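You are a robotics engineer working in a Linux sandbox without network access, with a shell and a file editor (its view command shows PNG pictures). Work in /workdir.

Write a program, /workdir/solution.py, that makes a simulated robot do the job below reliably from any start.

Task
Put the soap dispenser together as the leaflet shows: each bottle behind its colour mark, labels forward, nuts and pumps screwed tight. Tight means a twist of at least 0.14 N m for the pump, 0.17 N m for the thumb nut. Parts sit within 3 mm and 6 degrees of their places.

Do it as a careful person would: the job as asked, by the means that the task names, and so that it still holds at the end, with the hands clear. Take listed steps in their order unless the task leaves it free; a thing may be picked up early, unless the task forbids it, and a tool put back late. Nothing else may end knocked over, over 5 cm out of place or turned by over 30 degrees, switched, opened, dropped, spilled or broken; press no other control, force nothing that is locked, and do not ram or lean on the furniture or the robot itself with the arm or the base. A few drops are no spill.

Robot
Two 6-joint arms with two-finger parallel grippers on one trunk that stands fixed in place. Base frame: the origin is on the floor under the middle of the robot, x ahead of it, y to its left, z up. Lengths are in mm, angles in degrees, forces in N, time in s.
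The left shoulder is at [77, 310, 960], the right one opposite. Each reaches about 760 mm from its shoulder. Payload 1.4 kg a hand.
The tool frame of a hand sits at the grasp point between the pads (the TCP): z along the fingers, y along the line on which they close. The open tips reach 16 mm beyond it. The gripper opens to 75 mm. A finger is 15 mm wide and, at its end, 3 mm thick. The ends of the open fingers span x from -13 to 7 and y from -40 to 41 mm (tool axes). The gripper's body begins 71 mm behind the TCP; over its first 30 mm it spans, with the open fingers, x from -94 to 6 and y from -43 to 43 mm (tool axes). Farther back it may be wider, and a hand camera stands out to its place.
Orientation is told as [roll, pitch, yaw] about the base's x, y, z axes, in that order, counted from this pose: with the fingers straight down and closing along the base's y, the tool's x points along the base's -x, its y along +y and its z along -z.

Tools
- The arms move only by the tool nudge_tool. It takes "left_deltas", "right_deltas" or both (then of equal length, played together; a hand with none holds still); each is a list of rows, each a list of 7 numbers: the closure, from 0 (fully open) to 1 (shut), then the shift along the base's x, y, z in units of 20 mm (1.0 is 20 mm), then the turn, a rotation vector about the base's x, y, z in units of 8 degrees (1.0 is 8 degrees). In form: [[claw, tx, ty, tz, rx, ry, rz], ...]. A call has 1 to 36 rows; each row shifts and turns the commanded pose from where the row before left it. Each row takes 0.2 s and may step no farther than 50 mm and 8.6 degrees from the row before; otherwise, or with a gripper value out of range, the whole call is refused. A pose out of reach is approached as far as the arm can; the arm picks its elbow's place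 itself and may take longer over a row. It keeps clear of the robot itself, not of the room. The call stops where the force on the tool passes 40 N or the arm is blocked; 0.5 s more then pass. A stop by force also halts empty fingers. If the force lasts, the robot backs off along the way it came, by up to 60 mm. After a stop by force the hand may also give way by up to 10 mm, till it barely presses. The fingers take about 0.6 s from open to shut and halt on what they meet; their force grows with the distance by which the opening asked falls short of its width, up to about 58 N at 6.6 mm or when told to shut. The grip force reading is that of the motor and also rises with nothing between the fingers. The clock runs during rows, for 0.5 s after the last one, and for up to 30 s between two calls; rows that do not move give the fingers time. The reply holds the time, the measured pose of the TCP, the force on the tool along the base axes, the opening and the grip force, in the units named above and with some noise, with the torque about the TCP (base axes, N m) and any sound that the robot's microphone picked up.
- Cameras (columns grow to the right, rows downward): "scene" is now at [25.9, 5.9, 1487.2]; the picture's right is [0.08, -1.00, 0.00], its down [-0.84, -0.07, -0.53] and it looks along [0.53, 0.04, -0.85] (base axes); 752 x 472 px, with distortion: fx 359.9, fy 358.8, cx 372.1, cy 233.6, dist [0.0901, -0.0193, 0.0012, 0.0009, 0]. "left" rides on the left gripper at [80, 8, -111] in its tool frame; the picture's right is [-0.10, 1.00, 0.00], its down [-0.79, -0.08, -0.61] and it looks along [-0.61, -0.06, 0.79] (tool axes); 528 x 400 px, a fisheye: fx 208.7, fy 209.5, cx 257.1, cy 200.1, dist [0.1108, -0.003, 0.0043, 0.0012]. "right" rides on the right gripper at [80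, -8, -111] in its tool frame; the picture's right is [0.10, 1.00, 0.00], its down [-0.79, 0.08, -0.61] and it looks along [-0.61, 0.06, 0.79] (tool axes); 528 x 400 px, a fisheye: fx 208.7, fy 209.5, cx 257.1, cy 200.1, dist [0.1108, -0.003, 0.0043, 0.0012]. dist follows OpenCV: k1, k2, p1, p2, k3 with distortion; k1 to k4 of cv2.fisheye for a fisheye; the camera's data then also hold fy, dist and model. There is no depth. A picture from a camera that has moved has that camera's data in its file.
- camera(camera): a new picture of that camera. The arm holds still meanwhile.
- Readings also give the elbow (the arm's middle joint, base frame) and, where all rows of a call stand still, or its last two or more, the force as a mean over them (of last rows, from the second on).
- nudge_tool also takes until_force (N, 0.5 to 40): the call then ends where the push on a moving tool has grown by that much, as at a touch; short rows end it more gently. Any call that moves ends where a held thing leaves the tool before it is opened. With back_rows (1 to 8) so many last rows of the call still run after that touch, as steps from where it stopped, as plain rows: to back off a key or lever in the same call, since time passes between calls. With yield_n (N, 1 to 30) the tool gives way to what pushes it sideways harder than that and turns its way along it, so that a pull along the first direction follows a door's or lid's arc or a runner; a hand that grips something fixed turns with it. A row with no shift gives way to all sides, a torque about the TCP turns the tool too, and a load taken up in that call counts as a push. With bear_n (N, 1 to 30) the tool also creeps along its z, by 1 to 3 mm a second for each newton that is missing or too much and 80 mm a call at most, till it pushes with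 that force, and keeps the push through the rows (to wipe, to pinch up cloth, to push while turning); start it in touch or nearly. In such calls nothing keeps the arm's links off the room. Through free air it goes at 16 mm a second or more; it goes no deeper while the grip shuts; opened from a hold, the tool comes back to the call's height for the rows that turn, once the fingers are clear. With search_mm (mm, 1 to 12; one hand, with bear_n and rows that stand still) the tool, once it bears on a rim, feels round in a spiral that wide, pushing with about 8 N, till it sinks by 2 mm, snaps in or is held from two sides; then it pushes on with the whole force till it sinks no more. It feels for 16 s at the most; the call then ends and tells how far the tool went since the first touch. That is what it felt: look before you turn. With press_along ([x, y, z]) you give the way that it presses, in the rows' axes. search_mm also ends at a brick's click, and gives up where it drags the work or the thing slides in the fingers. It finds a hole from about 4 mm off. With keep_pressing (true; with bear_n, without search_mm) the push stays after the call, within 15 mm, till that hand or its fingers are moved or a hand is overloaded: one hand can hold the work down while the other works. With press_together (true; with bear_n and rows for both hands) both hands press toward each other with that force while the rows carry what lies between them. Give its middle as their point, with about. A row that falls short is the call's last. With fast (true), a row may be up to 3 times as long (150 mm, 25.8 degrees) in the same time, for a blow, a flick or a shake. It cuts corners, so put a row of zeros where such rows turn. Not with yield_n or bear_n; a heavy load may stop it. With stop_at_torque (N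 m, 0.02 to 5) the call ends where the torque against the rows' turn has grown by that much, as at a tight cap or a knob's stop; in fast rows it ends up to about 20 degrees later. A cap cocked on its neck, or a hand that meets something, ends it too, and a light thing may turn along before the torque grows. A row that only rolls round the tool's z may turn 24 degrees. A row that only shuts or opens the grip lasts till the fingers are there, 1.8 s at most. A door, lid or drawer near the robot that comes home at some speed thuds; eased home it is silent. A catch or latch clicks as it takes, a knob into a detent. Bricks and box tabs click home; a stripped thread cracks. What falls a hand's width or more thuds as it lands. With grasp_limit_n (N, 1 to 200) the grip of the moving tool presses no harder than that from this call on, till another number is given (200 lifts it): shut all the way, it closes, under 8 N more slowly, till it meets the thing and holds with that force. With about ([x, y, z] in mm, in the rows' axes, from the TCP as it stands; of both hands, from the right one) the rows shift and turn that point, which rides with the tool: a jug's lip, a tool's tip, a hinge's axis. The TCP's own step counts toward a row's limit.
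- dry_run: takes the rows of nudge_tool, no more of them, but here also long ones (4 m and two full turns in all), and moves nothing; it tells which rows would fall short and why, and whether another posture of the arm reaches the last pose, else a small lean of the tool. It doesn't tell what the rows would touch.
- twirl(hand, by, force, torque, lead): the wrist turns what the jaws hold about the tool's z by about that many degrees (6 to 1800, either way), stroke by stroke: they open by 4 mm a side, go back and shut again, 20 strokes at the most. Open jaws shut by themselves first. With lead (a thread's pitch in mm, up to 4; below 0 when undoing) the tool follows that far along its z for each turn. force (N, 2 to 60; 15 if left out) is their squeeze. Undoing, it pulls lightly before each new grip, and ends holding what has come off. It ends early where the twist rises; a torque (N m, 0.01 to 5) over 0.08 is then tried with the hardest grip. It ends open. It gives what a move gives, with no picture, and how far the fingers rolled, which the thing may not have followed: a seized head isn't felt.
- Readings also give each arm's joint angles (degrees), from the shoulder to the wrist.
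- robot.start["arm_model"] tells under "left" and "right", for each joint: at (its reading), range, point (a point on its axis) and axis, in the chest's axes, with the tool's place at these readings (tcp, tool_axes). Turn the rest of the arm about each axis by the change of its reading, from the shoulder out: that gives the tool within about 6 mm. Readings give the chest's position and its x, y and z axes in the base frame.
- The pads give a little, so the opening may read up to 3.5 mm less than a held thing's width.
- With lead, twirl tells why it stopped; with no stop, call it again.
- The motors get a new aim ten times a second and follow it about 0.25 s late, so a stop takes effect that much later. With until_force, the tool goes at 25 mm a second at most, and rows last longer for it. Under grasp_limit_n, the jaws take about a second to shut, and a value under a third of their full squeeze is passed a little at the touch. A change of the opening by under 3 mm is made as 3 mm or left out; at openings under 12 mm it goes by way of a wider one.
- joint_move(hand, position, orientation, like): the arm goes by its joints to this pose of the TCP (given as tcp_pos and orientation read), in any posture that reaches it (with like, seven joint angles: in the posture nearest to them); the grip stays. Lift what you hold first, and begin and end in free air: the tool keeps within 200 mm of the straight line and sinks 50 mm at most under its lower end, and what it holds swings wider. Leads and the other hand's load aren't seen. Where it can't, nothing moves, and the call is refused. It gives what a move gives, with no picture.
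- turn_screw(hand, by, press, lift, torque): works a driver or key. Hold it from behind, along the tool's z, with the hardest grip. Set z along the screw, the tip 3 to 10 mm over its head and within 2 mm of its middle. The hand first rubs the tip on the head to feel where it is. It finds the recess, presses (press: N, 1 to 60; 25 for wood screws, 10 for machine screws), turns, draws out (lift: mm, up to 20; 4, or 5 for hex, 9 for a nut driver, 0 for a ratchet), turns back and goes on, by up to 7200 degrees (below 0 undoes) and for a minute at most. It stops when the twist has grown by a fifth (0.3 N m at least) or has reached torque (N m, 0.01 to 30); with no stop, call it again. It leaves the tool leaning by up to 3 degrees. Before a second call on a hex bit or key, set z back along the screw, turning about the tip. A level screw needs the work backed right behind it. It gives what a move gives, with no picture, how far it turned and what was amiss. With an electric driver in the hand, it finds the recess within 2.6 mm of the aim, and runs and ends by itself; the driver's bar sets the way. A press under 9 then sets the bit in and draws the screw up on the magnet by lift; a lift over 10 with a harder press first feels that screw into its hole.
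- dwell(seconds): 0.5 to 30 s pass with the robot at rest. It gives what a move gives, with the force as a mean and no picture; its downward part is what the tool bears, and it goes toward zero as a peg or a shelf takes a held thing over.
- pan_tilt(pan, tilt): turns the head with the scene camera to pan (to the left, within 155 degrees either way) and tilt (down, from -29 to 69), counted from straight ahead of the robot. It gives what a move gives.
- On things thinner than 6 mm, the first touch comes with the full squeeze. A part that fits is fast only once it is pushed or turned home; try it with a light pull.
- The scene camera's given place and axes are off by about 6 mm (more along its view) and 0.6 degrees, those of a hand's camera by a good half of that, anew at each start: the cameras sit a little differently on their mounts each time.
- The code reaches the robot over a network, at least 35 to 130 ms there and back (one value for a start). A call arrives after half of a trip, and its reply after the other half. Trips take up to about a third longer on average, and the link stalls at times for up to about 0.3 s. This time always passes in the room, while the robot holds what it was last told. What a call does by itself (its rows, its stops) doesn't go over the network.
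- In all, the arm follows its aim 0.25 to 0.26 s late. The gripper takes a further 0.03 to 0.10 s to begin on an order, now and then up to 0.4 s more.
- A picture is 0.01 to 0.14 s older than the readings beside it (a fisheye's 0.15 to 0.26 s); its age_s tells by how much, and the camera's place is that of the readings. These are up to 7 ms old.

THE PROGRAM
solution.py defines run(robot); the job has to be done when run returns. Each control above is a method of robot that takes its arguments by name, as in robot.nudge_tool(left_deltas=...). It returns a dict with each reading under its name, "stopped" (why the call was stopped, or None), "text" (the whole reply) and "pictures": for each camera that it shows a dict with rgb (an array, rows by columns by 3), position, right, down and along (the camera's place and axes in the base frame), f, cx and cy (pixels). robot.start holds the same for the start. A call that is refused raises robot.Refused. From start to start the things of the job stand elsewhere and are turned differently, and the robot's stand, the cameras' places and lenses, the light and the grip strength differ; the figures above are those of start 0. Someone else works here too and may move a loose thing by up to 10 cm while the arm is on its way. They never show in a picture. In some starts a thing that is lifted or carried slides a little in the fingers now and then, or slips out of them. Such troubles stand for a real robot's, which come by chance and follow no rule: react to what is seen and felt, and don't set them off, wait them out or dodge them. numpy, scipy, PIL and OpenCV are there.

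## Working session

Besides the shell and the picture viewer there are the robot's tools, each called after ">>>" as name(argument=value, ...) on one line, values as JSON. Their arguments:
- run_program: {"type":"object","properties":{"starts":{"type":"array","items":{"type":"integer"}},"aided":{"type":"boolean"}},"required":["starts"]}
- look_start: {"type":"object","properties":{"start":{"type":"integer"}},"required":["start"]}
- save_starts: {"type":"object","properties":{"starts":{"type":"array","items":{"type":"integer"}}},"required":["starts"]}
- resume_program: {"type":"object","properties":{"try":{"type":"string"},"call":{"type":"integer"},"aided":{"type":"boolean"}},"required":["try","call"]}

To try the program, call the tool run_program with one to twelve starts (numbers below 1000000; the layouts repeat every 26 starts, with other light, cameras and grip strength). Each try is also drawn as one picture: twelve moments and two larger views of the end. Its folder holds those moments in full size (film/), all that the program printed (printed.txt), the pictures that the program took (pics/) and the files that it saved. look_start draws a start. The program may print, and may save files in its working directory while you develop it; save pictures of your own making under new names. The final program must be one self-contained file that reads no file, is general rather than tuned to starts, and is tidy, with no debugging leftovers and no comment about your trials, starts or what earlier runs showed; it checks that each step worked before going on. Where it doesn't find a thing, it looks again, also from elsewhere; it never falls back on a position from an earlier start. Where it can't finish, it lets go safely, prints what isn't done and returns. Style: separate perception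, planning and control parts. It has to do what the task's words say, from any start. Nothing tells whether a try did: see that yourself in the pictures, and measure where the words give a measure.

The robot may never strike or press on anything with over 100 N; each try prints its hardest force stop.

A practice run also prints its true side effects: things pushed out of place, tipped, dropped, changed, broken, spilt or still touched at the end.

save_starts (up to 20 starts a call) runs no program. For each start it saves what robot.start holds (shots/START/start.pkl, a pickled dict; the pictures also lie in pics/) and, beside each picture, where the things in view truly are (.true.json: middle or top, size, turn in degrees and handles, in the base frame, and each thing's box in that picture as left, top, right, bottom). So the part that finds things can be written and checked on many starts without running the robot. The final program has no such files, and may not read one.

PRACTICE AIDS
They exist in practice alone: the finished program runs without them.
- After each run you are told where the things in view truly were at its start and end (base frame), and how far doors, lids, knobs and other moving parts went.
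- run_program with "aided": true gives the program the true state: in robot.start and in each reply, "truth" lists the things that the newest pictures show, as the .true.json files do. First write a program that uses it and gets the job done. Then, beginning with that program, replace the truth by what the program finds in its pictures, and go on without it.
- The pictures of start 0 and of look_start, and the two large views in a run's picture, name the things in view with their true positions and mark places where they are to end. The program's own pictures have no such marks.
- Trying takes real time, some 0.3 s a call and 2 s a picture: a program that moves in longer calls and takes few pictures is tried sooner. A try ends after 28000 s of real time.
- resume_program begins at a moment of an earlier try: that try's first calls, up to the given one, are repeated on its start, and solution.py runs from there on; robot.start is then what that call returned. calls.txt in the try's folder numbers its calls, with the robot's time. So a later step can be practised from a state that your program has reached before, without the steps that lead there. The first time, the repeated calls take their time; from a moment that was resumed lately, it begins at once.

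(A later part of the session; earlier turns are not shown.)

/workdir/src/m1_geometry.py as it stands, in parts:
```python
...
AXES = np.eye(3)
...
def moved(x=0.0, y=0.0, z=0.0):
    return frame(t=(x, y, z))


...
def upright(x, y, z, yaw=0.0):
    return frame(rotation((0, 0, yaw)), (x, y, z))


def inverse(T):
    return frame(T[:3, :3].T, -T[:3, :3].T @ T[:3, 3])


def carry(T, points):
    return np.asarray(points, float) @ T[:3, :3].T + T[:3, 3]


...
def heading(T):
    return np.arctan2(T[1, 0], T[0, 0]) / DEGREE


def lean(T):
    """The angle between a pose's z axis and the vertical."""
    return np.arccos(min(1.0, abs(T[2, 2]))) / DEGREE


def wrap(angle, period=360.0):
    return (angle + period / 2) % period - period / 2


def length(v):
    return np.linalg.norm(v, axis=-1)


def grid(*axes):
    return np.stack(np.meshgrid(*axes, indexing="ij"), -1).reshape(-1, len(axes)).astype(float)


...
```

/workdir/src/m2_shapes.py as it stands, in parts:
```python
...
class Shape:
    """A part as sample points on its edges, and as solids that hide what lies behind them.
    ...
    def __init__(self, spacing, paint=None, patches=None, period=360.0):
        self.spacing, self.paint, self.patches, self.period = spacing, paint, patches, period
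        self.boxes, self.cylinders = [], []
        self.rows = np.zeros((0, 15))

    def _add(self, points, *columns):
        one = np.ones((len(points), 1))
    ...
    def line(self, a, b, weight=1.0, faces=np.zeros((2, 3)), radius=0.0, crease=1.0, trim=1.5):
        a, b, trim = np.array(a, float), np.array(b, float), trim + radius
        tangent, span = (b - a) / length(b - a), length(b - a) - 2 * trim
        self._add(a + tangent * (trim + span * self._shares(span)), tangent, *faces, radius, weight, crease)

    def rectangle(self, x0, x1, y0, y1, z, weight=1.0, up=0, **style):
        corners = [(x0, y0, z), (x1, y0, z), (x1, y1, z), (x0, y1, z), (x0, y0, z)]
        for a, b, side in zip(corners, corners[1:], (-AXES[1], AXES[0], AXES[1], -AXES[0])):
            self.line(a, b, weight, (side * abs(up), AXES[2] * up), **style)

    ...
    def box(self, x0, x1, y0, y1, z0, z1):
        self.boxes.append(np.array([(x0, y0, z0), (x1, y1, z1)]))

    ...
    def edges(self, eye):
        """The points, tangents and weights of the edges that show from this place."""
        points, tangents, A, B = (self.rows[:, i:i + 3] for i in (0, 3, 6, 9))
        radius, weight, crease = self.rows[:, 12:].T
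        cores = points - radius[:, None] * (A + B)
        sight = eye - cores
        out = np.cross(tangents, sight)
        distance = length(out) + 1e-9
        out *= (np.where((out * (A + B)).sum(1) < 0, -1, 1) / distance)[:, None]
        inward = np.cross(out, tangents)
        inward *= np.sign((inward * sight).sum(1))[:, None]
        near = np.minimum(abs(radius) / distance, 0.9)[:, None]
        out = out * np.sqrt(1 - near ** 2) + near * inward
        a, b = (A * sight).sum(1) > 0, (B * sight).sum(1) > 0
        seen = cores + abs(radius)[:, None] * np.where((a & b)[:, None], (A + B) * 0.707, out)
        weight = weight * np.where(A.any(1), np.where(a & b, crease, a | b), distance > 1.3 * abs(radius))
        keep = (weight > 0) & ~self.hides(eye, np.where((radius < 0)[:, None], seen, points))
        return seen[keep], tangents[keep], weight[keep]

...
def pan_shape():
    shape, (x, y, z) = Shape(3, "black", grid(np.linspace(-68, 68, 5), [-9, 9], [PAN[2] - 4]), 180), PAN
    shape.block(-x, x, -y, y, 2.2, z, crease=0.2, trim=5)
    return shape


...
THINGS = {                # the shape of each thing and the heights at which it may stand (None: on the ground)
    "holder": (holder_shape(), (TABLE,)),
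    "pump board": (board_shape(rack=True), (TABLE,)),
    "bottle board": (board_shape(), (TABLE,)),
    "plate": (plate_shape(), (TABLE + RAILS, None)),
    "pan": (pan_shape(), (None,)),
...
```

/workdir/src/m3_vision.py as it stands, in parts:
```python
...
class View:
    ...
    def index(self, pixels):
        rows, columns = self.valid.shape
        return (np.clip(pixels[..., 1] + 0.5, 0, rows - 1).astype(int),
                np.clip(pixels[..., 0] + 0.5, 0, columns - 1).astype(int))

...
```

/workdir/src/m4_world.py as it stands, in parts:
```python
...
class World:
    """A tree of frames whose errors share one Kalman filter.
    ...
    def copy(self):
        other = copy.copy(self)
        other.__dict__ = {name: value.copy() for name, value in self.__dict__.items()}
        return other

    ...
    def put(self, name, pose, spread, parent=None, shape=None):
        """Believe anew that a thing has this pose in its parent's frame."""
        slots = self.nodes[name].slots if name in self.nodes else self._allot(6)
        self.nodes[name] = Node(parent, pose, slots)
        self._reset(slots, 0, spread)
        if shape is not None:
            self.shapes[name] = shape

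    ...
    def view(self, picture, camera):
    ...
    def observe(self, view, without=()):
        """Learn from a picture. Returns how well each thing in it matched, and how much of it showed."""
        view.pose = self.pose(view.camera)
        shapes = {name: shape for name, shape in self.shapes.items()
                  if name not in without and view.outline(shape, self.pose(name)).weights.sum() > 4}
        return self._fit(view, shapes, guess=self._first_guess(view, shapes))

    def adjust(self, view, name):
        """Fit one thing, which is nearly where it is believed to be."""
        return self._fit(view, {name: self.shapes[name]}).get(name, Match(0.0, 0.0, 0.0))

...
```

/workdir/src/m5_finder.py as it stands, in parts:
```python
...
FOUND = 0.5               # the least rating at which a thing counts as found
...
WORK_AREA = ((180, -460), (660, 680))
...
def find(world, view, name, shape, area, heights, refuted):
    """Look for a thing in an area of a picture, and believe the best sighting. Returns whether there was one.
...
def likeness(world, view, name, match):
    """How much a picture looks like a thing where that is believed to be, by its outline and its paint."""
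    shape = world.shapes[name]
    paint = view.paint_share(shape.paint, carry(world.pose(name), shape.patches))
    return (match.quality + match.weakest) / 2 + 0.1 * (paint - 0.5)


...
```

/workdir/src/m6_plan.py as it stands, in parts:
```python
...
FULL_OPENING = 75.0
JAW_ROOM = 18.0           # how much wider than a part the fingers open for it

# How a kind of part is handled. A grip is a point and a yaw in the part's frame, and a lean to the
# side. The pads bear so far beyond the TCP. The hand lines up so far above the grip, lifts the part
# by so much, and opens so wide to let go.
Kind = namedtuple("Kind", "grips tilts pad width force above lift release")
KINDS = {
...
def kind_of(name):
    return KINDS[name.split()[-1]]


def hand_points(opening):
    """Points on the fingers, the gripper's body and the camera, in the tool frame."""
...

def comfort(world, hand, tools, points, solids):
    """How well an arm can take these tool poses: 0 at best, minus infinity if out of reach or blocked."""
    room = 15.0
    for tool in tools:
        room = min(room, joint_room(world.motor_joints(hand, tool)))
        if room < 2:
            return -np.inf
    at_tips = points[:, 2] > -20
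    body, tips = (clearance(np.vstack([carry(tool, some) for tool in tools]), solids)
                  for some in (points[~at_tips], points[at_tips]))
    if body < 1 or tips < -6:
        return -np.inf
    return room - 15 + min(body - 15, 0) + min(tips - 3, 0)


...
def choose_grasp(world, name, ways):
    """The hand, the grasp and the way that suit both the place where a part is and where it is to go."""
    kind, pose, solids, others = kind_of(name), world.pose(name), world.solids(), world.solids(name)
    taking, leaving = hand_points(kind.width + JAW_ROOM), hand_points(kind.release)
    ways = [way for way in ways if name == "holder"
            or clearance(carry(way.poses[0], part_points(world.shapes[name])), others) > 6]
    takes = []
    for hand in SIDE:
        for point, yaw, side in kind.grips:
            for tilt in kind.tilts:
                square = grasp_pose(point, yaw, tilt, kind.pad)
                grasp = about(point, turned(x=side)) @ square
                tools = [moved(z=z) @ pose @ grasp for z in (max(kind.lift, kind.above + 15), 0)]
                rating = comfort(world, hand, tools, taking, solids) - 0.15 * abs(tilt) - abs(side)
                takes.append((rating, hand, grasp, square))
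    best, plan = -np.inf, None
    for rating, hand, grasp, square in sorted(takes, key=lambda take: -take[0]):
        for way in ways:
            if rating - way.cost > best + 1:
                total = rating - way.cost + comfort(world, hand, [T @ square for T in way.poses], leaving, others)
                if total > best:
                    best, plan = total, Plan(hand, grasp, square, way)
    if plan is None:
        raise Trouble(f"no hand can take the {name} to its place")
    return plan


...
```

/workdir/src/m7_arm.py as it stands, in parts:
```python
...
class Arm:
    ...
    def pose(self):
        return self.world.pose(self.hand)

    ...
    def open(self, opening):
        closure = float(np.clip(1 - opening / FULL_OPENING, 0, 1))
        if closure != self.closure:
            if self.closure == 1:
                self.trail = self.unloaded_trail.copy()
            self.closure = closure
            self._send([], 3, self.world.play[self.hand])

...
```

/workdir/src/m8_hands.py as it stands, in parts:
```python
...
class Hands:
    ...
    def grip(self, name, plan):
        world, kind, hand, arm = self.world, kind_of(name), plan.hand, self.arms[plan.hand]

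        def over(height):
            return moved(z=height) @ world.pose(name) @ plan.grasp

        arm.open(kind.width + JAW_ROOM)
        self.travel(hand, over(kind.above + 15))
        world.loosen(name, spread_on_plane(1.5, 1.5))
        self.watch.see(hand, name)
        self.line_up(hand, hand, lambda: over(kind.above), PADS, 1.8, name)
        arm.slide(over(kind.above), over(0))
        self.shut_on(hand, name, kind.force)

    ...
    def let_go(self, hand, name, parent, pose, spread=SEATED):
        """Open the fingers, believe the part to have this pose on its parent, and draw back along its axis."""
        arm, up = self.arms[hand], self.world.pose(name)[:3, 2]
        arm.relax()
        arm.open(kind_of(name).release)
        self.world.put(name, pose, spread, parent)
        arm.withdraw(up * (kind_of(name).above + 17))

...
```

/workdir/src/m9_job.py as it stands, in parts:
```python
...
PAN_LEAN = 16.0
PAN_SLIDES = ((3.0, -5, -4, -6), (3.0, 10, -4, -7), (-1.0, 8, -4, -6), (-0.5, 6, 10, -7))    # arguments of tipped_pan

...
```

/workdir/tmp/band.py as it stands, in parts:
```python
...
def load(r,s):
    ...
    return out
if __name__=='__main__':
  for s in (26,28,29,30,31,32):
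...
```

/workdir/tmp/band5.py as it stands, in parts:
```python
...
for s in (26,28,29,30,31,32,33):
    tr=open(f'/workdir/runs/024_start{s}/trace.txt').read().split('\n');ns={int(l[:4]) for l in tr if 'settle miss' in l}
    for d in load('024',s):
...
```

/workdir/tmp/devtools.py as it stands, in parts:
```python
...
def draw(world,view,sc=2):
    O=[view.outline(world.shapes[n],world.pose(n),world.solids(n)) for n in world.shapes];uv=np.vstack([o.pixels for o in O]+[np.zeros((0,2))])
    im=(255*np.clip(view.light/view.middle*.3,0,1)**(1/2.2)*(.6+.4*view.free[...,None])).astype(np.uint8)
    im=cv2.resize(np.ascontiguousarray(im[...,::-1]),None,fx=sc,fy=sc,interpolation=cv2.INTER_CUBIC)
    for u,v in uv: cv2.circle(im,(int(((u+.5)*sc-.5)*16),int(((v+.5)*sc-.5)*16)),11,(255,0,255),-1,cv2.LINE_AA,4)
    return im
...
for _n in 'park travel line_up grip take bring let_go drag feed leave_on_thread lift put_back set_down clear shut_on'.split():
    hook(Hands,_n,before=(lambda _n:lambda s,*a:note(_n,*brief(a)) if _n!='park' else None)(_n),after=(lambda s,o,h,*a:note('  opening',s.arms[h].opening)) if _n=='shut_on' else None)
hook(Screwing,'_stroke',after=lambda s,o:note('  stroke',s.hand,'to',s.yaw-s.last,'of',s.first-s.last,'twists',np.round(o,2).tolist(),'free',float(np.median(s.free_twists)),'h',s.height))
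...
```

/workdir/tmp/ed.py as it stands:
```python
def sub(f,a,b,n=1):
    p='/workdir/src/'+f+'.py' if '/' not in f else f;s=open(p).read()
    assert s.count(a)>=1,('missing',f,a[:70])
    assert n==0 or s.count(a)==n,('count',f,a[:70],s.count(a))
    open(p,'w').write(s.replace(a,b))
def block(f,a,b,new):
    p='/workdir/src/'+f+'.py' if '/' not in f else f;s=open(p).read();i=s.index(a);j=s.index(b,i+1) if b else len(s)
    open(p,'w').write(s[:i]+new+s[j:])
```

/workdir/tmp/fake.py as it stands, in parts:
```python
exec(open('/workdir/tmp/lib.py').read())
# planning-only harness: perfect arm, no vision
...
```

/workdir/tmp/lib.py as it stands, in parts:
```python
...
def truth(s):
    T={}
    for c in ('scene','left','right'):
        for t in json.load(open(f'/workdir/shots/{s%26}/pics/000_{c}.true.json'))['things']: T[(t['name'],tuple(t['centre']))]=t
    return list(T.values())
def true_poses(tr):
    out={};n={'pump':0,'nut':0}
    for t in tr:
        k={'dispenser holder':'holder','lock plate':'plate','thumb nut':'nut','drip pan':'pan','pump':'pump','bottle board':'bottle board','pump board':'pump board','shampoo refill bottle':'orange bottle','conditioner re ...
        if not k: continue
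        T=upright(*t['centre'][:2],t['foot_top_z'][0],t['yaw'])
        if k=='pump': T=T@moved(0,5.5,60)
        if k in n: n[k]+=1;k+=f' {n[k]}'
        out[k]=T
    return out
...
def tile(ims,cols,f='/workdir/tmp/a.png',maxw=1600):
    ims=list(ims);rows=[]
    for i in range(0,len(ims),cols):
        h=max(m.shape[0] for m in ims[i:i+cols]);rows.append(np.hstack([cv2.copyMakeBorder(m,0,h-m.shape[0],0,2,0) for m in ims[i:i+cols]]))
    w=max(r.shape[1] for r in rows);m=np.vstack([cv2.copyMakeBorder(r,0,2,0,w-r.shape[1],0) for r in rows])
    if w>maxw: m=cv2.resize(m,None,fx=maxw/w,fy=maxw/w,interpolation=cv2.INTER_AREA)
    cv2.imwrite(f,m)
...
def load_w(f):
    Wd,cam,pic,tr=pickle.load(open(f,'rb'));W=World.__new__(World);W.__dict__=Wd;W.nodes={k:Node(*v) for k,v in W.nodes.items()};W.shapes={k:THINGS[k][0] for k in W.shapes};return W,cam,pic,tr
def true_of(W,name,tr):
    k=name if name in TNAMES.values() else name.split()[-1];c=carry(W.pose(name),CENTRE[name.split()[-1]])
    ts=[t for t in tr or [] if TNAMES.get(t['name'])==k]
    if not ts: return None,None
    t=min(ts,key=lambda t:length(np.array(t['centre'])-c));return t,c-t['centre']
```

View /workdir/tmp/a.png

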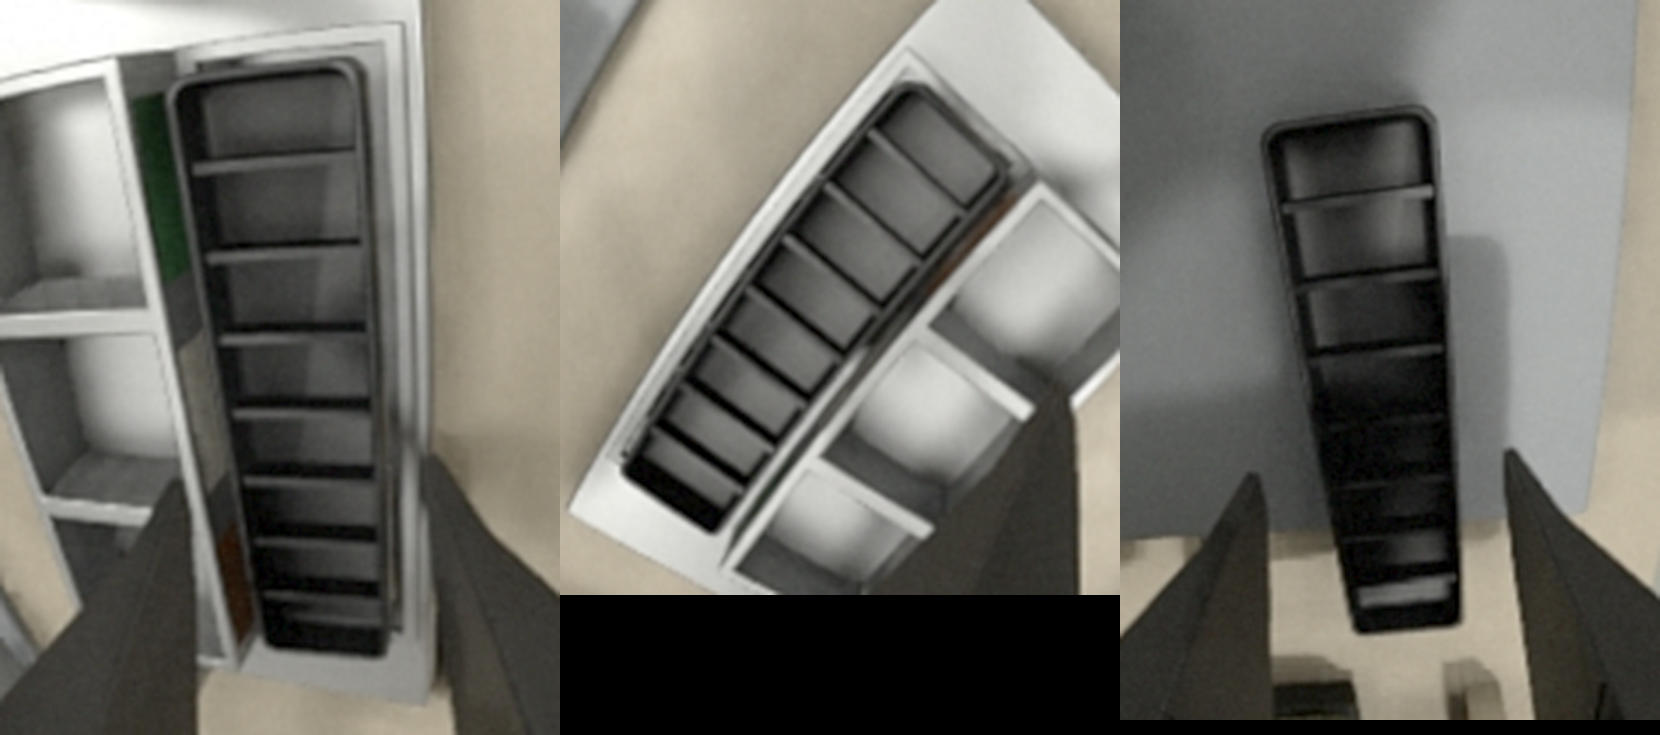

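```bash
cd /workdir; cat > tmp/panm.py <<'E'
exec(open('/workdir/tmp/lib.py').read())
import re
def variant(X=79.7,Y=19.6,Z=17.0,foot=2.2,wall=2.0,ribz=13.5,ribw=1.0,pitch=20,floor=2.0,wi=0.5,wr=0.5,wf=0.3,far=0.3,fw=1.0,cr=0.2):
    shape=Shape(3,"black",grid(np.linspace(-68,68,5),[-9,9],[Z-4]),180)
    shape.rectangle(-X,X,-Y,Y,Z,1.0,1,crease=cr,trim=5)
    shape.rectangle(-X,X,-Y,Y,foot,fw,-1,crease=cr,trim=5)
    if not wi and not wr: shape.box(-X,X,-Y,Y,foot,Z);return shape
    x,y=X-wall,Y-wall
    shape.box(-X,X,-Y,Y,foot-1,floor)
    for s in (-1,1):
        shape.box(-X,X,*sorted((s*y,s*Y)),foot,Z);shape.box(*sorted((s*x,s*X)),-Y,Y,foot,Z)
        if wi:
            shape.line((-x,s*y,Z),(x,s*y,Z),wi*far,(-s*AXES[1],AXES[2]),crease=1/far,trim=4)
            shape.line((s*x,-y,Z),(s*x,y,Z),wi*far,(-s*AXES[0],AXES[2]),crease=1/far,trim=4)
        for k in range(-3,4):
            if wr: shape.line((k*pitch+s*ribw,-y,ribz),(k*pitch+s*ribw,y,ribz),wr*far,(s*AXES[0],AXES[2]),crease=1/far,trim=3)
            if wf: shape.line((k*pitch+s*ribw,-y,floor),(k*pitch+s*ribw,y,floor),wf,(s*AXES[0],s*AXES[0]),trim=3)
    for k in range(-3,4): shape.box(k*pitch-ribw,k*pitch+ribw,-y,y,floor,ribz)
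    return shape
D=[]
for d in sorted(glob.glob('/workdir/runs/02[346]_start*')):
    t=open(d+'/trace.txt').read()
    if 'drip pan' not in t: continue
    t=t[t.index('== put the drip pan'):]
    for n,l in re.findall(r'\n *(\d+) +\d+ +see [lr] (.*)',t):
        if 'holder:' in l and ' pan:' in l and '!' not in l: D.append(d+'/w_%04d.pkl'%int(n))
data=[]
for f in D:
    W,cam,pic,tr=load_w(f)
    if not tr or 'pan' not in W.shapes: continue
    t,_=true_of(W,'pan',tr);h,_=true_of(W,'holder',tr)
    if not t or not h: continue
    v=W.view(pic,cam);W.observe(v,['pan']);v._edge_maps={}
    H=upright(*h['centre'][:2],740,h['yaw']);c=carry(inverse(H),t['centre'])
    if abs(c[1]+33)>25: continue
    v.tones=None
    data.append((f,W,v,c,t['tilt'],wrap(t['yaw']-h['yaw'],180)))
print(len(data))
def test(name,rows=False,**k):
    sh=variant(**k);E=[]
    for f,W,v,c,tilt,yaw in data:
        W=W.copy();W.shapes['pan']=sh
        P=W.pose('pan','holder');P=moved(*(c-carry(P,(0,0,8.5)))+(0,0,.5))@P
        if tilt==0: P=upright(c[0],c[1],c[2]-8,yaw)
        W.put('pan',P,(3,3,3,4,3,3),'holder');m=W.adjust(v,'pan');P=W.pose('pan','holder')
        E.append([*(carry(P,(0,0,8.5))-c),lean(P)-tilt,wrap(heading(P)-yaw,180),m.quality,m.weakest,tilt==0])
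    E=np.array(E)
    for sel in (E[:,-1]==1,E[:,-1]==0): print(name.ljust(22),k,sel.sum(),'mean',E[sel].mean(0)[:7],'sd',E[sel].std(0)[:5],flush=True)
    return E
if __name__=='__main__':
    test('old',wi=0,wr=0,wf=0);test('new');test('no foot',wf=0);test('inner only',wr=0,wf=0);test('ribs only',wi=0,wf=0)
E
OMP_NUM_THREADS=1 timeout 560 python3 tmp/panm.py
```

```text
73
old                    {'wi': 0, 'wr': 0, 'wf': 0} 23 mean [-0.27  0.11  3.38  5.47  0.38  0.74  0.72] sd [1.86 1.22 2.65 2.22 0.95]
old                    {'wi': 0, 'wr': 0, 'wf': 0} 50 mean [-0.32 -0.16  0.73  2.16  0.43  0.77  0.73] sd [0.88 1.08 2.33 4.3  0.79]
new                    {} 23 mean [0.04 0.29 2.15 4.09 0.03 0.61 0.56] sd [1.58 1.26 2.58 3.01 0.56]
new                    {} 50 mean [-0.39 -0.19  1.57  2.75  0.2   0.53  0.46] sd [0.75 0.78 2.   5.15 0.66]
no foot                {'wf': 0} 23 mean [-0.15  0.38  2.18  3.62  0.01  0.63  0.6 ] sd [2.01 1.24 2.46 2.18 0.57]
no foot                {'wf': 0} 50 mean [-0.39 -0.21  1.8   2.86  0.12  0.56  0.51] sd [1.35 0.77 2.29 5.01 0.64]
inner only             {'wr': 0, 'wf': 0} 23 mean [-0.11  0.04  4.67  5.36  0.16  0.65  0.63] sd [2.28 1.23 2.7  2.87 1.04]
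inner only             {'wr': 0, 'wf': 0} 50 mean [-0.35 -0.97  4.2   2.54  0.26  0.63  0.59] sd [0.97 0.97 2.17 5.15 0.96]
ribs only              {'wi': 0, 'wf': 0} 23 mean [0.03 0.37 1.47 3.55 0.15 0.69 0.66] sd [1.77 1.23 2.28 2.19 0.8 ]
ribs only              {'wi': 0, 'wf': 0} 50 mean [-0.3   0.21 -0.58  2.04  0.14  0.67  0.58] sd [0.56 0.65 1.17 3.93 0.5 ]
```

```bash
cd /workdir; cat > tmp/panm2.py <<'E'
exec(open('/workdir/tmp/panm.py').read().replace("__name__=='__main__'","0"))
flat=[d for d in data if d[4]==0 and d[3][2]<21.5];print(len(flat))
def q(**k):
    sh=variant(**k);Q=[]
    for f,W,v,c,tilt,yaw in flat:
        W=W.copy();W.shapes['pan']=sh;W.put('pan',upright(c[0],c[1],12,yaw),(.5,.5,.05,.05,.05,.4),'holder');Q.append(W.adjust(v,'pan').quality)
    return np.mean(Q)
P=dict(X=79.7,Y=19.6,Z=17.0,foot=2.2,wall=2.0,ribz=13.5,ribw=1.0,pitch=20,floor=2.0)
S=dict(X=.4,Y=.4,Z=.5,foot=1,wall=.4,ribz=1,ribw=.3,pitch=.15,floor=1)
best=q(**P);print(best)
for rnd in range(3):
    for k in P:
        for s in (1,-1):
            moved_=0
            while True:
                Q={**P,k:round(P[k]+s*S[k],2)};v=q(**Q)
                if v>best: best,P,moved_=v,Q,1
                else: break
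            if moved_: break
    print(best,P,flush=True);S={k:v*.6 for k,v in S.items()}
ims=[]
for f,W,v,c,tilt,yaw in flat[::3]:
    W=W.copy();W.shapes['pan']=variant(**P);W.put('pan',upright(c[0],c[1],12,yaw),(.5,.5,.05,.05,.05,.4),'holder');W.adjust(v,'pan');ims.append(draw(W,v,['pan'],3))
tile(ims,4)
E
OMP_NUM_THREADS=1 timeout 570 python3 tmp/panm2.py
```

```text
73
10
0.6309399471253545
0.7489813153137905 {'X': 80.9, 'Y': 20.4, 'Z': 17.0, 'foot': 3.2, 'wall': 0.0, 'ribz': 12.5, 'ribw': 0.1, 'pitch': 19.85, 'floor': 2.0}
0.755218815671281 {'X': 80.42, 'Y': 20.4, 'Z': 17.0, 'foot': 3.2, 'wall': 0.0, 'ribz': 12.5, 'ribw': 0.1, 'pitch': 19.94, 'floor': 2.0}
0.7572513303256724 {'X': 80.28, 'Y': 20.54, 'Z': 16.82, 'foot': 3.2, 'wall': 0.0, 'ribz': 12.14, 'ribw': -0.12, 'pitch': 19.94, 'floor': 2.0}
```

View /workdir/tmp/a.png

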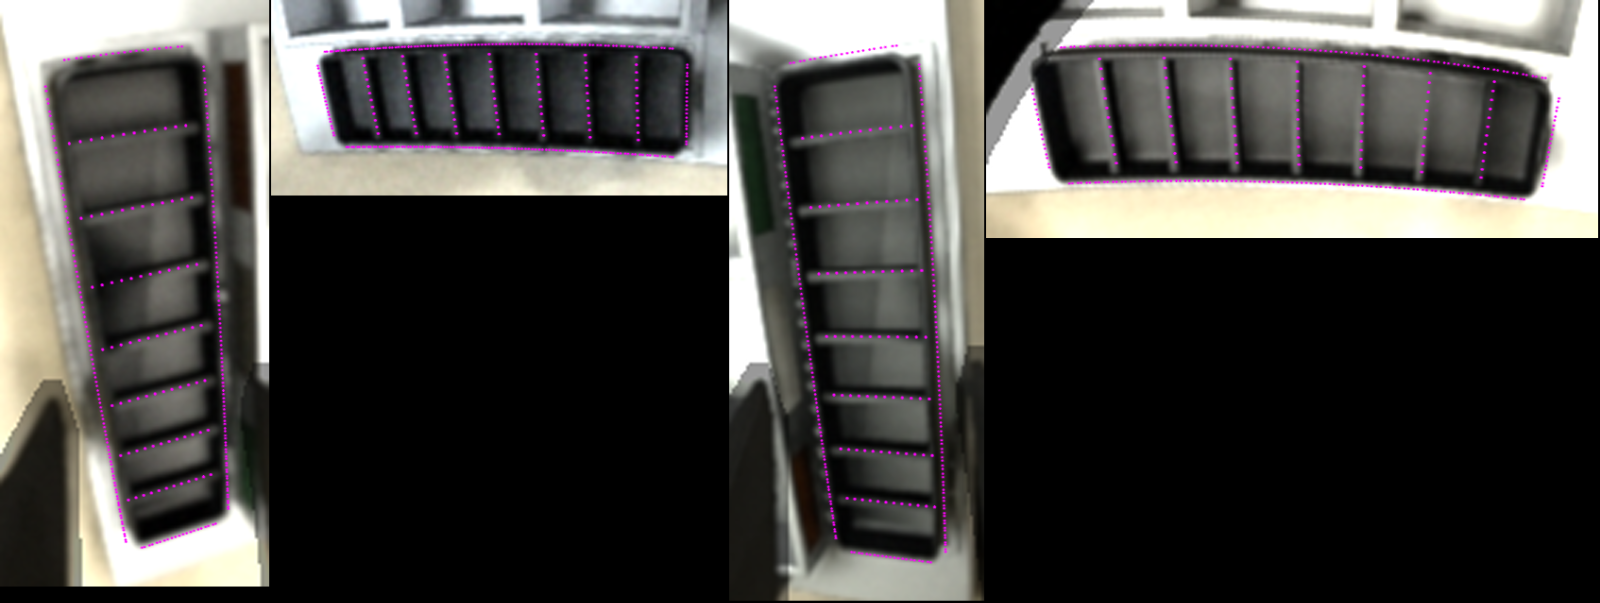

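```bash
cd /workdir; cat > tmp/panm3.py <<'E'
exec(open('/workdir/tmp/panm.py').read().replace("__name__=='__main__'","0").replace("name.ljust(22),k,",""))
def variant(X=79.7,Y=19.6,Z=17.0,foot=2.2,ribz=13.0,ribw=0.0,wr=.7,fw=1.0,cr=.2,both=0):
    shape=Shape(3,"black",grid(np.linspace(-68,68,5),[-9,9],[Z-4]),180)
    shape.rectangle(-X,X,-Y,Y,Z,1.0,1,crease=cr,trim=5)
    shape.rectangle(-X,X,-Y,Y,foot,fw,-1,crease=cr,trim=5)
    shape.box(-X,X,-Y,Y,foot,ribz-.5)
    for k in range(-3,4):
        if ribw:
            for s in (-1,1): shape.line((20*k+s*ribw,-13,ribz),(20*k+s*ribw,13,ribz),wr,(s*AXES[0],s*AXES[0]))
        else: shape.line((20*k,-13,ribz),(20*k,13,ribz),wr)
    return shape
for k in [{},dict(ribz=12),dict(ribz=14),dict(ribw=.7),dict(ribw=.7,ribz=14),dict(ribw=.7,wr=1.5),dict(ribw=.7,X=79.3,Y=19.3),dict(ribw=.7,X=80,Y=20),dict(ribw=.7,cr=0),dict(ribw=.7,fw=.4),dict(ribw=.7,foot=4)]:
    print(k);test('',**k)
E
OMP_NUM_THREADS=1 timeout 570 python3 tmp/panm3.py
```

```text
73
{}
23 mean [0.03 0.47 0.99 3.53 0.16 0.71 0.68] sd [1.9  1.2  2.47 2.28 0.84]
50 mean [-0.34  0.36 -0.76  2.13  0.13  0.69  0.61] sd [1.11 0.72 1.87 4.07 0.55]
{'ribz': 12}
23 mean [0.05 0.35 1.51 3.64 0.16 0.72 0.69] sd [1.83 1.25 2.47 2.22 0.84]
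50 mean [-0.24  0.21 -0.48  2.23  0.06  0.69  0.61] sd [0.94 0.73 1.48 4.02 0.53]
{'ribz': 14}
23 mean [-0.08  0.58  0.39  3.25  0.14  0.71  0.67] sd [1.93 1.08 2.56 2.05 0.76]
50 mean [-0.28  0.47 -1.    2.09  0.14  0.69  0.6 ] sd [1.24 0.76 1.91 4.49 0.55]
{'ribw': 0.7}
23 mean [0.07 0.35 1.56 3.83 0.19 0.72 0.69] sd [1.74 1.22 2.44 2.38 0.83]
50 mean [-0.26  0.12 -0.47  2.19  0.06  0.69  0.61] sd [0.74 0.86 1.44 4.13 0.51]
{'ribw': 0.7, 'ribz': 14}
23 mean [0.08 0.39 1.14 3.86 0.17 0.71 0.68] sd [1.82 1.2  2.43 2.48 0.83]
50 mean [-0.35  0.36 -0.79  2.38  0.11  0.69  0.6 ] sd [1.03 0.71 1.75 4.3  0.49]
{'ribw': 0.7, 'wr': 1.5}
23 mean [-0.15  0.48  0.94  3.08  0.16  0.71  0.67] sd [1.27 1.1  1.86 2.12 0.76]
50 mean [-0.28  0.22 -0.68  1.79  0.09  0.65  0.58] sd [0.58 0.61 1.07 3.93 0.46]
{'ribw': 0.7, 'X': 79.3, 'Y': 19.3}
23 mean [-0.03  0.35  2.34  3.25  0.11  0.71  0.68] sd [2.05 1.24 2.59 2.09 0.61]
50 mean [-0.47 -0.02  0.38  2.31  0.15  0.68  0.6 ] sd [0.71 0.66 1.39 4.36 0.5 ]
{'ribw': 0.7, 'X': 80, 'Y': 20}
23 mean [0.17 0.52 1.02 4.31 0.34 0.72 0.69] sd [1.54 1.34 2.5  2.68 0.91]
50 mean [-0.24  0.32 -0.96  1.7   0.07  0.7   0.62] sd [0.75 0.94 1.4  3.85 0.51]
{'ribw': 0.7, 'cr': 0}
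23 mean [0.07 0.66 1.21 1.75 0.18 0.73 0.7 ] sd [1.67 1.31 2.53 1.3  0.73]
50 mean [-0.3   0.2  -0.58  2.41  0.11  0.69  0.61] sd [0.59 0.68 1.29 4.23 0.52]
{'ribw': 0.7, 'fw': 0.4}
23 mean [-0.2   0.25  0.9   2.76 -0.08  0.71  0.68] sd [1.13 0.93 1.6  2.1  0.59]
50 mean [-0.27  0.16 -0.34  2.12  0.04  0.69  0.6 ] sd [0.82 0.73 1.76 4.01 0.52]
{'ribw': 0.7, 'foot': 4}
23 mean [0.12 0.29 1.91 3.79 0.17 0.72 0.69] sd [1.96 1.34 2.65 2.09 0.75]
50 mean [-0.37  0.16 -0.5   2.24  0.12  0.69  0.61] sd [0.69 0.78 1.41 4.05 0.55]
```

```bash
cd /workdir; sed -i 's/^for k in \[{}.*/B=dict(ribw=.7,wr=1.5,cr=0,fw=.4)\nfor k in [B,{**B,"fw":.2},{**B,"fw":0.01},{**B,"wr":2.5},{**B,"ribw":1.0},{**B,"ribw":1.0,"ribz":12},{**B,"X":79.4,"Y":19.4},{**B,"Z":16.5},{**B,"X":80,"Y":20,"Z":16.5}]:/' tmp/panm3.py; OMP_NUM_THREADS=1 timeout 570 python3 tmp/panm3.py
```

```text
73
{'ribw': 0.7, 'wr': 1.5, 'cr': 0, 'fw': 0.4}
23 mean [-0.17  0.93 -0.19  1.42  0.06  0.72  0.69] sd [0.77 1.34 1.34 0.85 0.76]
50 mean [-0.24  0.21 -0.57  1.39  0.03  0.65  0.58] sd [0.73 0.7  1.31 3.88 0.46]
{'ribw': 0.7, 'wr': 1.5, 'cr': 0, 'fw': 0.2}
23 mean [-0.21  0.83 -0.3   1.46 -0.09  0.72  0.69] sd [0.68 1.42 1.19 0.76 0.83]
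50 mean [-0.23  0.22 -0.56  1.22 -0.01  0.65  0.58] sd [0.81 0.72 1.47 3.89 0.46]
{'ribw': 0.7, 'wr': 1.5, 'cr': 0, 'fw': 0.01}
23 mean [-0.22  1.03 -0.65  1.48 -0.42  0.72  0.68] sd [0.6  1.82 1.05 0.7  1.23]
50 mean [-0.26  0.19 -0.52  1.09 -0.04  0.65  0.58] sd [0.83 0.69 1.52 3.68 0.47]
{'ribw': 0.7, 'wr': 2.5, 'cr': 0, 'fw': 0.4}
23 mean [-0.22  0.87 -0.33  1.69 -0.04  0.72  0.68] sd [0.71 1.39 1.24 0.93 0.84]
50 mean [-0.2   0.3  -0.76  0.67 -0.02  0.63  0.58] sd [0.66 0.75 1.08 3.66 0.46]
{'ribw': 1.0, 'wr': 1.5, 'cr': 0, 'fw': 0.4}
23 mean [-0.14  0.87  0.07  1.55  0.1   0.72  0.69] sd [0.7  1.32 1.41 1.04 0.72]
50 mean [-0.18  0.12 -0.36  1.27  0.02  0.65  0.58] sd [0.65 0.7  1.24 3.9  0.48]
{'ribw': 1.0, 'wr': 1.5, 'cr': 0, 'fw': 0.4, 'ribz': 12}
23 mean [-0.11  0.65  0.9   1.62  0.11  0.72  0.69] sd [0.71 1.25 1.39 0.85 0.79]
50 mean [-0.21 -0.04  0.47  1.08  0.03  0.65  0.58] sd [0.6  0.73 1.42 3.62 0.52]
{'ribw': 0.7, 'wr': 1.5, 'cr': 0, 'fw': 0.4, 'X': 79.4, 'Y': 19.4}
23 mean [-0.25  0.84  0.1   1.4   0.02  0.72  0.68] sd [0.85 1.37 1.35 0.87 0.67]
50 mean [-0.4   0.14 -0.14  1.72  0.1   0.64  0.57] sd [0.73 0.69 1.4  4.17 0.46]
{'ribw': 0.7, 'wr': 1.5, 'cr': 0, 'fw': 0.4, 'Z': 16.5}
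23 mean [-0.2   0.97 -0.14  1.46  0.01  0.72  0.68] sd [0.76 1.39 1.28 0.87 0.75]
50 mean [-0.32  0.24 -0.46  1.57  0.08  0.65  0.58] sd [0.69 0.69 1.36 3.89 0.46]
{'ribw': 0.7, 'wr': 1.5, 'cr': 0, 'fw': 0.4, 'X': 80, 'Y': 20, 'Z': 16.5}
23 mean [-0.11  1.   -0.52  1.72  0.1   0.73  0.7 ] sd [0.68 1.38 1.5  0.84 0.91]
50 mean [-0.15  0.45 -1.07  1.11  0.    0.65  0.58] sd [0.62 0.79 1.21 3.65 0.45]
```

```bash
cd /workdir; python3 - <<'E'
exec(open('/workdir/tmp/ed.py').read())
sub('src/m2_shapes.py','''    shape.block(-x, x, -y, y, 2.2, z, crease=0.2, trim=5)
''','''    shape.rectangle(-x, x, -y, y, z, 1.0, 1, crease=0, trim=5)
    shape.rectangle(-x, x, -y, y, 2.2, 0.4, -1, crease=0, trim=5)
    shape.box(-x, x, -y, y, 2.2, 12)
    for side in (-1, 1):
        shape.box(-x, x, *sorted((side * (y - 2), side * y)), 12, z)
        for rib in np.arange(-60, 61, 20) + side:
            shape.line((rib, -13, 12.7), (rib, 13, 12.7), 1.5, (side * AXES[0], side * AXES[0]))
''')
E
cat tmp/ed.py | head -12; ls tmp/*.py | tr '\n' ' '; cat > tmp/panf.py <<'E'
exec(open('/workdir/tmp/lib.py').read())
for s in range(26):
    st=pickle.load(open(f'/workdir/shots/{s}/start.pkl','rb'));W=World(st);v=W.view(st['pictures']['scene'],'scene')
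    T=true_poses(truth(s))
    if 'pan' not in T: continue
    for n in ('bottle board','holder'): find(W,v,n,THINGS[n][0],WORK_AREA,THINGS[n][1],[])
    ok=find(W,v,'pan',THINGS['pan'][0],WORK_AREA,(None,),[])
    if ok:
        m=W.copy().adjust(v,'pan');print(s,'%.2f %.2f %.2f'%m,'%.2f'%likeness(W,v,'pan',m),(W.pose('pan')[:3,3]-T['pan'][:3,3]).round(0),end=' | ')
    else: print(s,'NOT FOUND',end=' | ')
E
OMP_NUM_THREADS=1 timeout 570 python3 tmp/panf.py
```

```text
def sub(f,a,b,n=1):
    p='/workdir/src/'+f+'.py' if '/' not in f else f;s=open(p).read()
    assert s.count(a)>=1,('missing',f,a[:70])
    assert n==0 or s.count(a)==n,('count',f,a[:70],s.count(a))
    open(p,'w').write(s.replace(a,b))
def block(f,a,b,new):
    p='/workdir/src/'+f+'.py' if '/' not in f else f;s=open(p).read();i=s.index(a);j=s.index(b,i+1) if b else len(s)
    open(p,'w').write(s[:i]+new+s[j:])
tmp/band.py tmp/band2.py tmp/band3.py tmp/band4.py tmp/band5.py tmp/bg.py tmp/blob.py tmp/c1.py tmp/c2.py tmp/c3.py tmp/common.py tmp/crop.py tmp/dbg.py tmp/devtools.py tmp/e1.py tmp/e10.py tmp/e11.py tmp/e12.py tmp/e13.py tmp/e14.py tmp/e15.py tmp/e16.py tmp/e17.py tmp/e2.py tmp/e3.py tmp/e4.py tmp/e5.py tmp/e6.py tmp/e7.py tmp/e8.py tmp/e9.py tmp/ed.py tmp/f1.py tmp/f2.py tmp/f3.py tmp/f4.py tmp/f5.py tmp/f6.py tmp/f7.py tmp/fake.py tmp/fs.py tmp/fs2.py tmp/g1.py tmp/gone.py tmp/gone2.py tmp/h1.py tmp/kin1.py tmp/kin2.py tmp/l2.py tmp/lay.py tmp/lg.py tmp/lib.py tmp/mk1.py tmp/mont.py tmp/nutv.py tmp/o.py tmp/o1.py tmp/o2.py tmp/ortho.py tmp/panm.py tmp/panm2.py tmp/panm3.py tmp/panonly.py tmp/panv.py tmp/r1.py tmp/rect.py tmp/shapes0.py tmp/sheet.py tmp/slides.py tmp/still.py tmp/t1.py tmp/t2.py tmp/t3.py tmp/t4.py tmp/t5.py tmp/tr.py tmp/x.py tmp/z.py 0 0.70 1.00 0.57 0.69 [16. -1. -9.] | 1 0.61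 1.00 0.40 0.56 [ 6. 19. -9.] | 2 0.76 1.00 0.66 0.75 [-10.  -3.   0.] | 3 0.61 1.00 0.37 0.52 [17. -9. -9.] | 4 0.63 1.00 0.58 0.66 [ 7. -4. -9.] | 5 0.85 1.00 0.85 0.90 [-5. -2. -9.] | 6 0.85 1.00 0.84 0.89 [21.  4. -9.] | 7 0.72 1.00 0.63 0.73 [25. -5. -9.] | 8 0.70 1.00 0.60 0.70 [24. 19. -9.] | 9 0.84 1.00 0.82 0.88 [21. -0. -9.] | 10 0.62 1.00 0.43 0.57 [10.  2. -9.] | 11 0.68 1.00 0.53 0.66 [ 9.  8. -9.] | 12 0.68 1.00 0.52 0.65 [ 3. -5.  0.] | 13 0.85 1.00 0.84 0.89 [4. 8. 0.] | 14 0.78 1.00 0.71 0.80 [ 5. -5.  0.] | 15 0.72 1.00 0.69 0.76 [26.  9. -9.] | 16 0.73 1.00 0.63 0.73 [13. 12. -9.] | 17 0.85 1.00 0.85 0.90 [14.  1. -9.] | 18 0.80 1.00 0.75 0.82 [24.  4. -9.] | 19 0.78 1.00 0.70 0.79 [-5. -7.  0.] | 20 0.58 1.00 0.35 0.52 [10.  3. -9.] | 21 0.65 1.00 0.53 0.64 [15. -1. -9.] | 22 0.75 1.00 0.71 0.78 [16. 17. -9.] | 23 0.61 1.00 0.60 0.63 [ 39. -56.  -9.] | 24 0.73 1.00 0.63 0.72 [ 2. 16. -9.] | 25 0.85 1.00 0.84 0.89 [-8.  5. -9.] | 
```

```bash
cd /workdir; python3 - <<'E'
exec(open('/workdir/tmp/ed.py').read())
sub('src/m2_shapes.py','''    shape.box(-x, x, -y, y, 2.2, 12)
''','''    shape.box(-x, x, -y, y, 2.2, 12)
    shape.details = slice(len(shape.rows), None)
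''')
sub('src/m2_shapes.py','''        self.rows = np.zeros((0, 15))
''','''        self.rows = np.zeros((0, 15))
        self.details = slice(0)       # the samples that show only from near by
''')
sub('src/m2_shapes.py','''        keep = (weight > 0) & ~self.hides''','''        weight[self.details] *= length(eye) < 330
        keep = (weight > 0) & ~self.hides''')
# per-kind jaw opening
sub('src/m6_plan.py','''JAW_ROOM = 18.0           # how much wider than a part the fingers open for it
''','')
sub('src/m6_plan.py','''# side. The pads bear so far beyond the TCP. The hand lines up so far above the grip, lifts the part
# by so much, and opens so wide to let go.
Kind = namedtuple("Kind", "grips tilts pad width force above lift release")''','''# side. The pads bear so far beyond the TCP. The hand lines up so far above the grip, lifts the part
# by so much, and opens so wide to take it and to let it go.
Kind = namedtuple("Kind", "grips tilts pad width force above lift opening")''')
sub('src/m6_plan.py','''    taking, leaving = hand_points(kind.width + JAW_ROOM), hand_points(kind.release)
''','''    points = hand_points(kind.opening)
''')
sub('src/m6_plan.py','tools, taking, solids','tools, points, solids')
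sub('src/m6_plan.py','way.poses], leaving, others','way.poses], points, others')
sub('src/m6_plan.py','kind_of(name).release','kind_of(name).opening')
sub('src/m8_hands.py','kind.width + JAW_ROOM','kind.opening')
sub('src/m8_hands.py','.release)','.opening)',0)
sub('src/m9_job.py','PAN_SLIDES = ((3.0, -5, -4, -6), (3.0, 10, -4, -7), (-1.0, 8, -4, -6), (-0.5, 6, 10, -7))','PAN_SLIDES = ((3.0, -5, -4, -6), (3.0, 12, -4, -6), (-1.0, 8, -4, -5), (-0.5, 4, 19, -6))')
E
grep -n "release\b" src/*.py; grep -n "11, 42.0\|12, 40.0" src/m6_plan.py;  OMP_NUM_THREADS=1 timeout 570 python3 tmp/panf.py
```

```text
src/m8_hands.py:233:            for release in (self.put_back, self.set_down):
src/m8_hands.py:236:                        release(hand, name)
src/m8_hands.py:293:    def _release(self):
src/m8_hands.py:320:                return self._release()
src/m8_hands.py:321:            self._release()
src/m8_hands.py:329:            self._release()
20:    "plate": Kind([((0, 0, 2), yaw, 0) for yaw in (0, 180)], range(0, 41, 5), 11, 42.0, 40, 16, 40, 55),
25:                12, 40.0, 25, 22, 40, 48)}
0 0.86 1.00 0.86 0.91 [16. -2. -9.] | 1 0.85 1.00 0.81 0.88 [ 6. 18. -9.] | 2 0.87 1.00 0.86 0.91 [-8. -5.  0.] | 3 0.86 1.00 0.86 0.89 [19. -9. -9.] | 4 0.71 1.00 0.51 0.65 [ 125. -199.   -9.] | 5 0.86 1.00 0.86 0.91 [-5. -2. -9.] | 6 0.85 1.00 0.82 0.88 [21.  5. -9.] | 7 0.67 1.00 0.63 0.70 [26. -4. -9.] | 8 0.77 1.00 0.61 0.71 [-116. -224.   -9.] | 9 0.86 1.00 0.86 0.91 [21. -0. -9.] | 10 0.85 1.00 0.85 0.90 [10.  3. -9.] | 11 0.81 1.00 0.61 0.76 [ 9.  7. -9.] | 12 0.86 1.00 0.86 0.91 [ 4. -6.  0.] | 13 0.85 1.00 0.79 0.87 [4. 7. 0.] | 14 0.87 1.00 0.86 0.91 [ 5. -5.  0.] | 15 0.75 1.00 0.47 0.66 [77. 95. -9.] | 16 0.84 1.00 0.83 0.89 [14. 12. -9.] | 17 0.86 1.00 0.84 0.90 [15.  2. -9.]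 | 18 0.86 1.00 0.86 0.91 [24.  4. -9.] | 19 0.87 1.00 0.87 0.92 [-5. -8.  0.] | 20 0.86 1.00 0.86 0.91 [10.  2. -9.] | 21 0.67 0.91 0.66 0.68 [ 271. -359.   -9.] | 22 0.80 1.00 0.79 0.84 [19. 23. -9.] | 23 0.61 1.00 0.57 0.61 [ 37. -56.  -9.] | 24 0.86 1.00 0.86 0.91 [ 2. 15. -9.] | 25 0.85 1.00 0.78 0.87 [-8.  6. -9.] | 
```

```bash
cd /workdir; for r in $(ls runs | cut -d_ -f1 | sort -u); do echo -n "$r: "; ls -d runs/${r}_* | sed 's/.*start//' | tr '\n' ' '; echo -n " w:"; ls runs/${r}_*/w_* 2>/dev/null | wc -l; done; cat tmp/fake.py | head -60
```

```text
003: 7  w:0
004: 0  w:0
005: 0  w:0
006: 13 18 3  w:0
007: 0 1  w:0
008: 13  w:0
009: 13 16 19 22 3 5  w:0
010: 13  w:0
011: 13 3  w:0
012: 3  w:0
013: 3  w:0
014: 3  w:0
015: 3  w:0
016: 3  w:0
017: 3  w:0
018: 3  w:0
019: 3  w:0
020: 3  w:0
021: 3  w:0
022: 26 27 28 29 30 31 32 33 34 35 36 37  w:0
023: 26 27 28 29  w:155
024: 26 27 28 29 30 31 32 33  w:878
025: 26  w:0
026: 26 27 31 32 38 39  w:107
exec(open('/workdir/tmp/lib.py').read())
# planning-only harness: perfect arm, no vision
def truth_world(s):
    P=true_poses(truth(s));R={'pump 1':PUMPS[0],'pump 2':PUMPS[1],'pump 3':PUMPS[2],'nut 1':NUTS[0],'nut 2':NUTS[1]}
    return {R.get(k,k):T for k,T in P.items()}
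class Fake:
    Refused=KeyError
    def __init__(s,n): s.start=pickle.load(open(f'/workdir/shots/{n}/start.pkl','rb'));s.t=0;s.pics=0
    def pan_tilt(s,**k): pass
LOG=[];R=None;CUR=[None]
def _send(self,commands,rest,play,**o):
    R.t+=.2*(len(commands)+rest)+.7
    self.reply=dict(self.reply);w=self.reply[self.hand+'_gripper_width']=kind_of(CUR[0]).width if self.closure==1 else 75*(1-self.closure)
    self.world.arm_moved(self.hand,self.aim.copy(),play,w)
    self.reply[self.hand+'_wrist_torque']=[0,0,.5 if CUR[0] and CUR[0].split()[-1] in THREADS and J.world.parent(CUR[0])=='holder' and J.world.pose(CUR[0],'holder')[2,3]-THREADS[CUR[0].split()[-1]].seat<.9 else .05]
    LOW[0]=min(LOW[0],joint_room(self.aim))
Arm._send=_send;Arm._restate_command=lambda s:0;LOW=[99]
_shut=Hands.shut_on
def shut_on(s,h,n,f): CUR[0]=n;_shut(s,h,n,f)
Hands.shut_on=shut_on
_st=Hands.leave_on_thread
def st(s,h,n,seat,d,a):
    _st(s,h,n,seat,d,a);T=s.world.pose(n,'holder');T[2,3]=THREADS[n.split()[-1]].seat+6.7;s.world.put(n,T,SEATED,'holder')
Hands.leave_on_thread=st
_lg=Hands.let_go
def lg(s,h,n,p,T,sp=SEATED):
    if n in('plate','pan'): T=moved(z=-1)@T
    _lg(s,h,n,p,T,sp)
Hands.let_go=lg
def see(s,h,*e): R.pics+=1;return [1,2]
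Watch.see=see
def survey(s):
    if not s.world.shapes:
        for k,T in P.items(): s.world.put(k,T,spread_on_plane(3,2),None,THINGS[k][0])
        for k in MARKS: s.labels[k]=np.array([5,-5,-5,-5.])
Watch.survey=survey
Job.check=lambda s:s.hands.park(*SIDE)
_cg=choose_grasp
def choose_grasp(W,n,ways):
    t=time.time();p=_cg(W,n,ways);k=kind_of(n);tools=[moved(z=z)@W.pose(n)@p.grasp for z in (max(k.lift,k.above+15),0)];t2=[T@p.square for T in p.way.poses]
    LOG.append('%s:%s%d[%d,%d%s]%s'%(n[:2]+n.split()[-1][:2],p.hand[0],lean(p.grasp)+.5,comfort(W,p.hand,tools,hand_points(k.width+18),W.solids()),comfort(W,p.hand,t2,hand_points(k.release),W.solids(n)),' COST' if p.way.cost else '','%.0fs'%(time.time()-t) if time.time()-t>4 else ''));return p
_cs=choose_strokes
def choose_strokes(W,n):
    p=_cs(W,n);LOG.append('(%s%d %d)'%(p.hand[0],p.tilt,p.first-p.last));return p
TRIES=1
for s in map(int,sys.argv[1:]):
    R=Fake(s);P=truth_world(s);J=Job(R);LOG.clear();LOW[0]=99;t=time.time();J.run()
    print(s,'sim %d pics %d cpu %d room %.1f'%(R.t,R.pics,time.time()-t,LOW[0]),*LOG,flush=True)
```

```bash
cd /workdir; sed -i 's/hand_points(k.width+18)/hand_points(k.opening)/; s/hand_points(k.release)/hand_points(k.opening)/' tmp/fake.py; ls runs/022_start26/pics | head -30 | tr '\n' ' '; echo; ls runs/009_start13/pics | head -12 | tr '\n' ' '; echo; head -5 runs/022_start26/calls.txt | cut -c1-200; python3 -c "
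import json;d=json.load(open('/workdir/runs/026_start32/pics/006_scene.json'));print(d)"; ls shots
```

```text
000_left.json 000_left.png 000_right.json 000_right.png 000_scene.json 000_scene.png 005_scene.json 005_scene.png 008_left.json 008_left.png 011_left.json 011_left.png 016_right.json 016_right.png 019_right.json 019_right.png 
000_left.json 000_left.png 000_right.json 000_right.png 000_scene.json 000_scene.png 005_left.json 005_left.png 007_left.json 007_left.png 009_left.json 009_left.png 
1 3.6 s nudge_tool
2 6.8 s nudge_tool
3 7.9 s pan_tilt
4 8.0 s camera
5 14.2 s nudge_tool
{'position': [24.3, 14.9, 1486.8], 'right': [0.2077, -0.9782, 0.0], 'down': [-0.8305, -0.1764, -0.5284], 'along': [0.5169, 0.1098, -0.849], 'f': 344.1, 'cx': 372.1, 'cy': 233.6, 'fy': 343.1, 'dist': [0.0901, -0.0193, 0.0012, 0.0009, 0], 'model': 'radial', 'age_s': 0.034}
0
1
10
11
12
13
14
15
16
17
18
19
2
20
21
22
23
24
25
3
4
5
6
7
8
9
```

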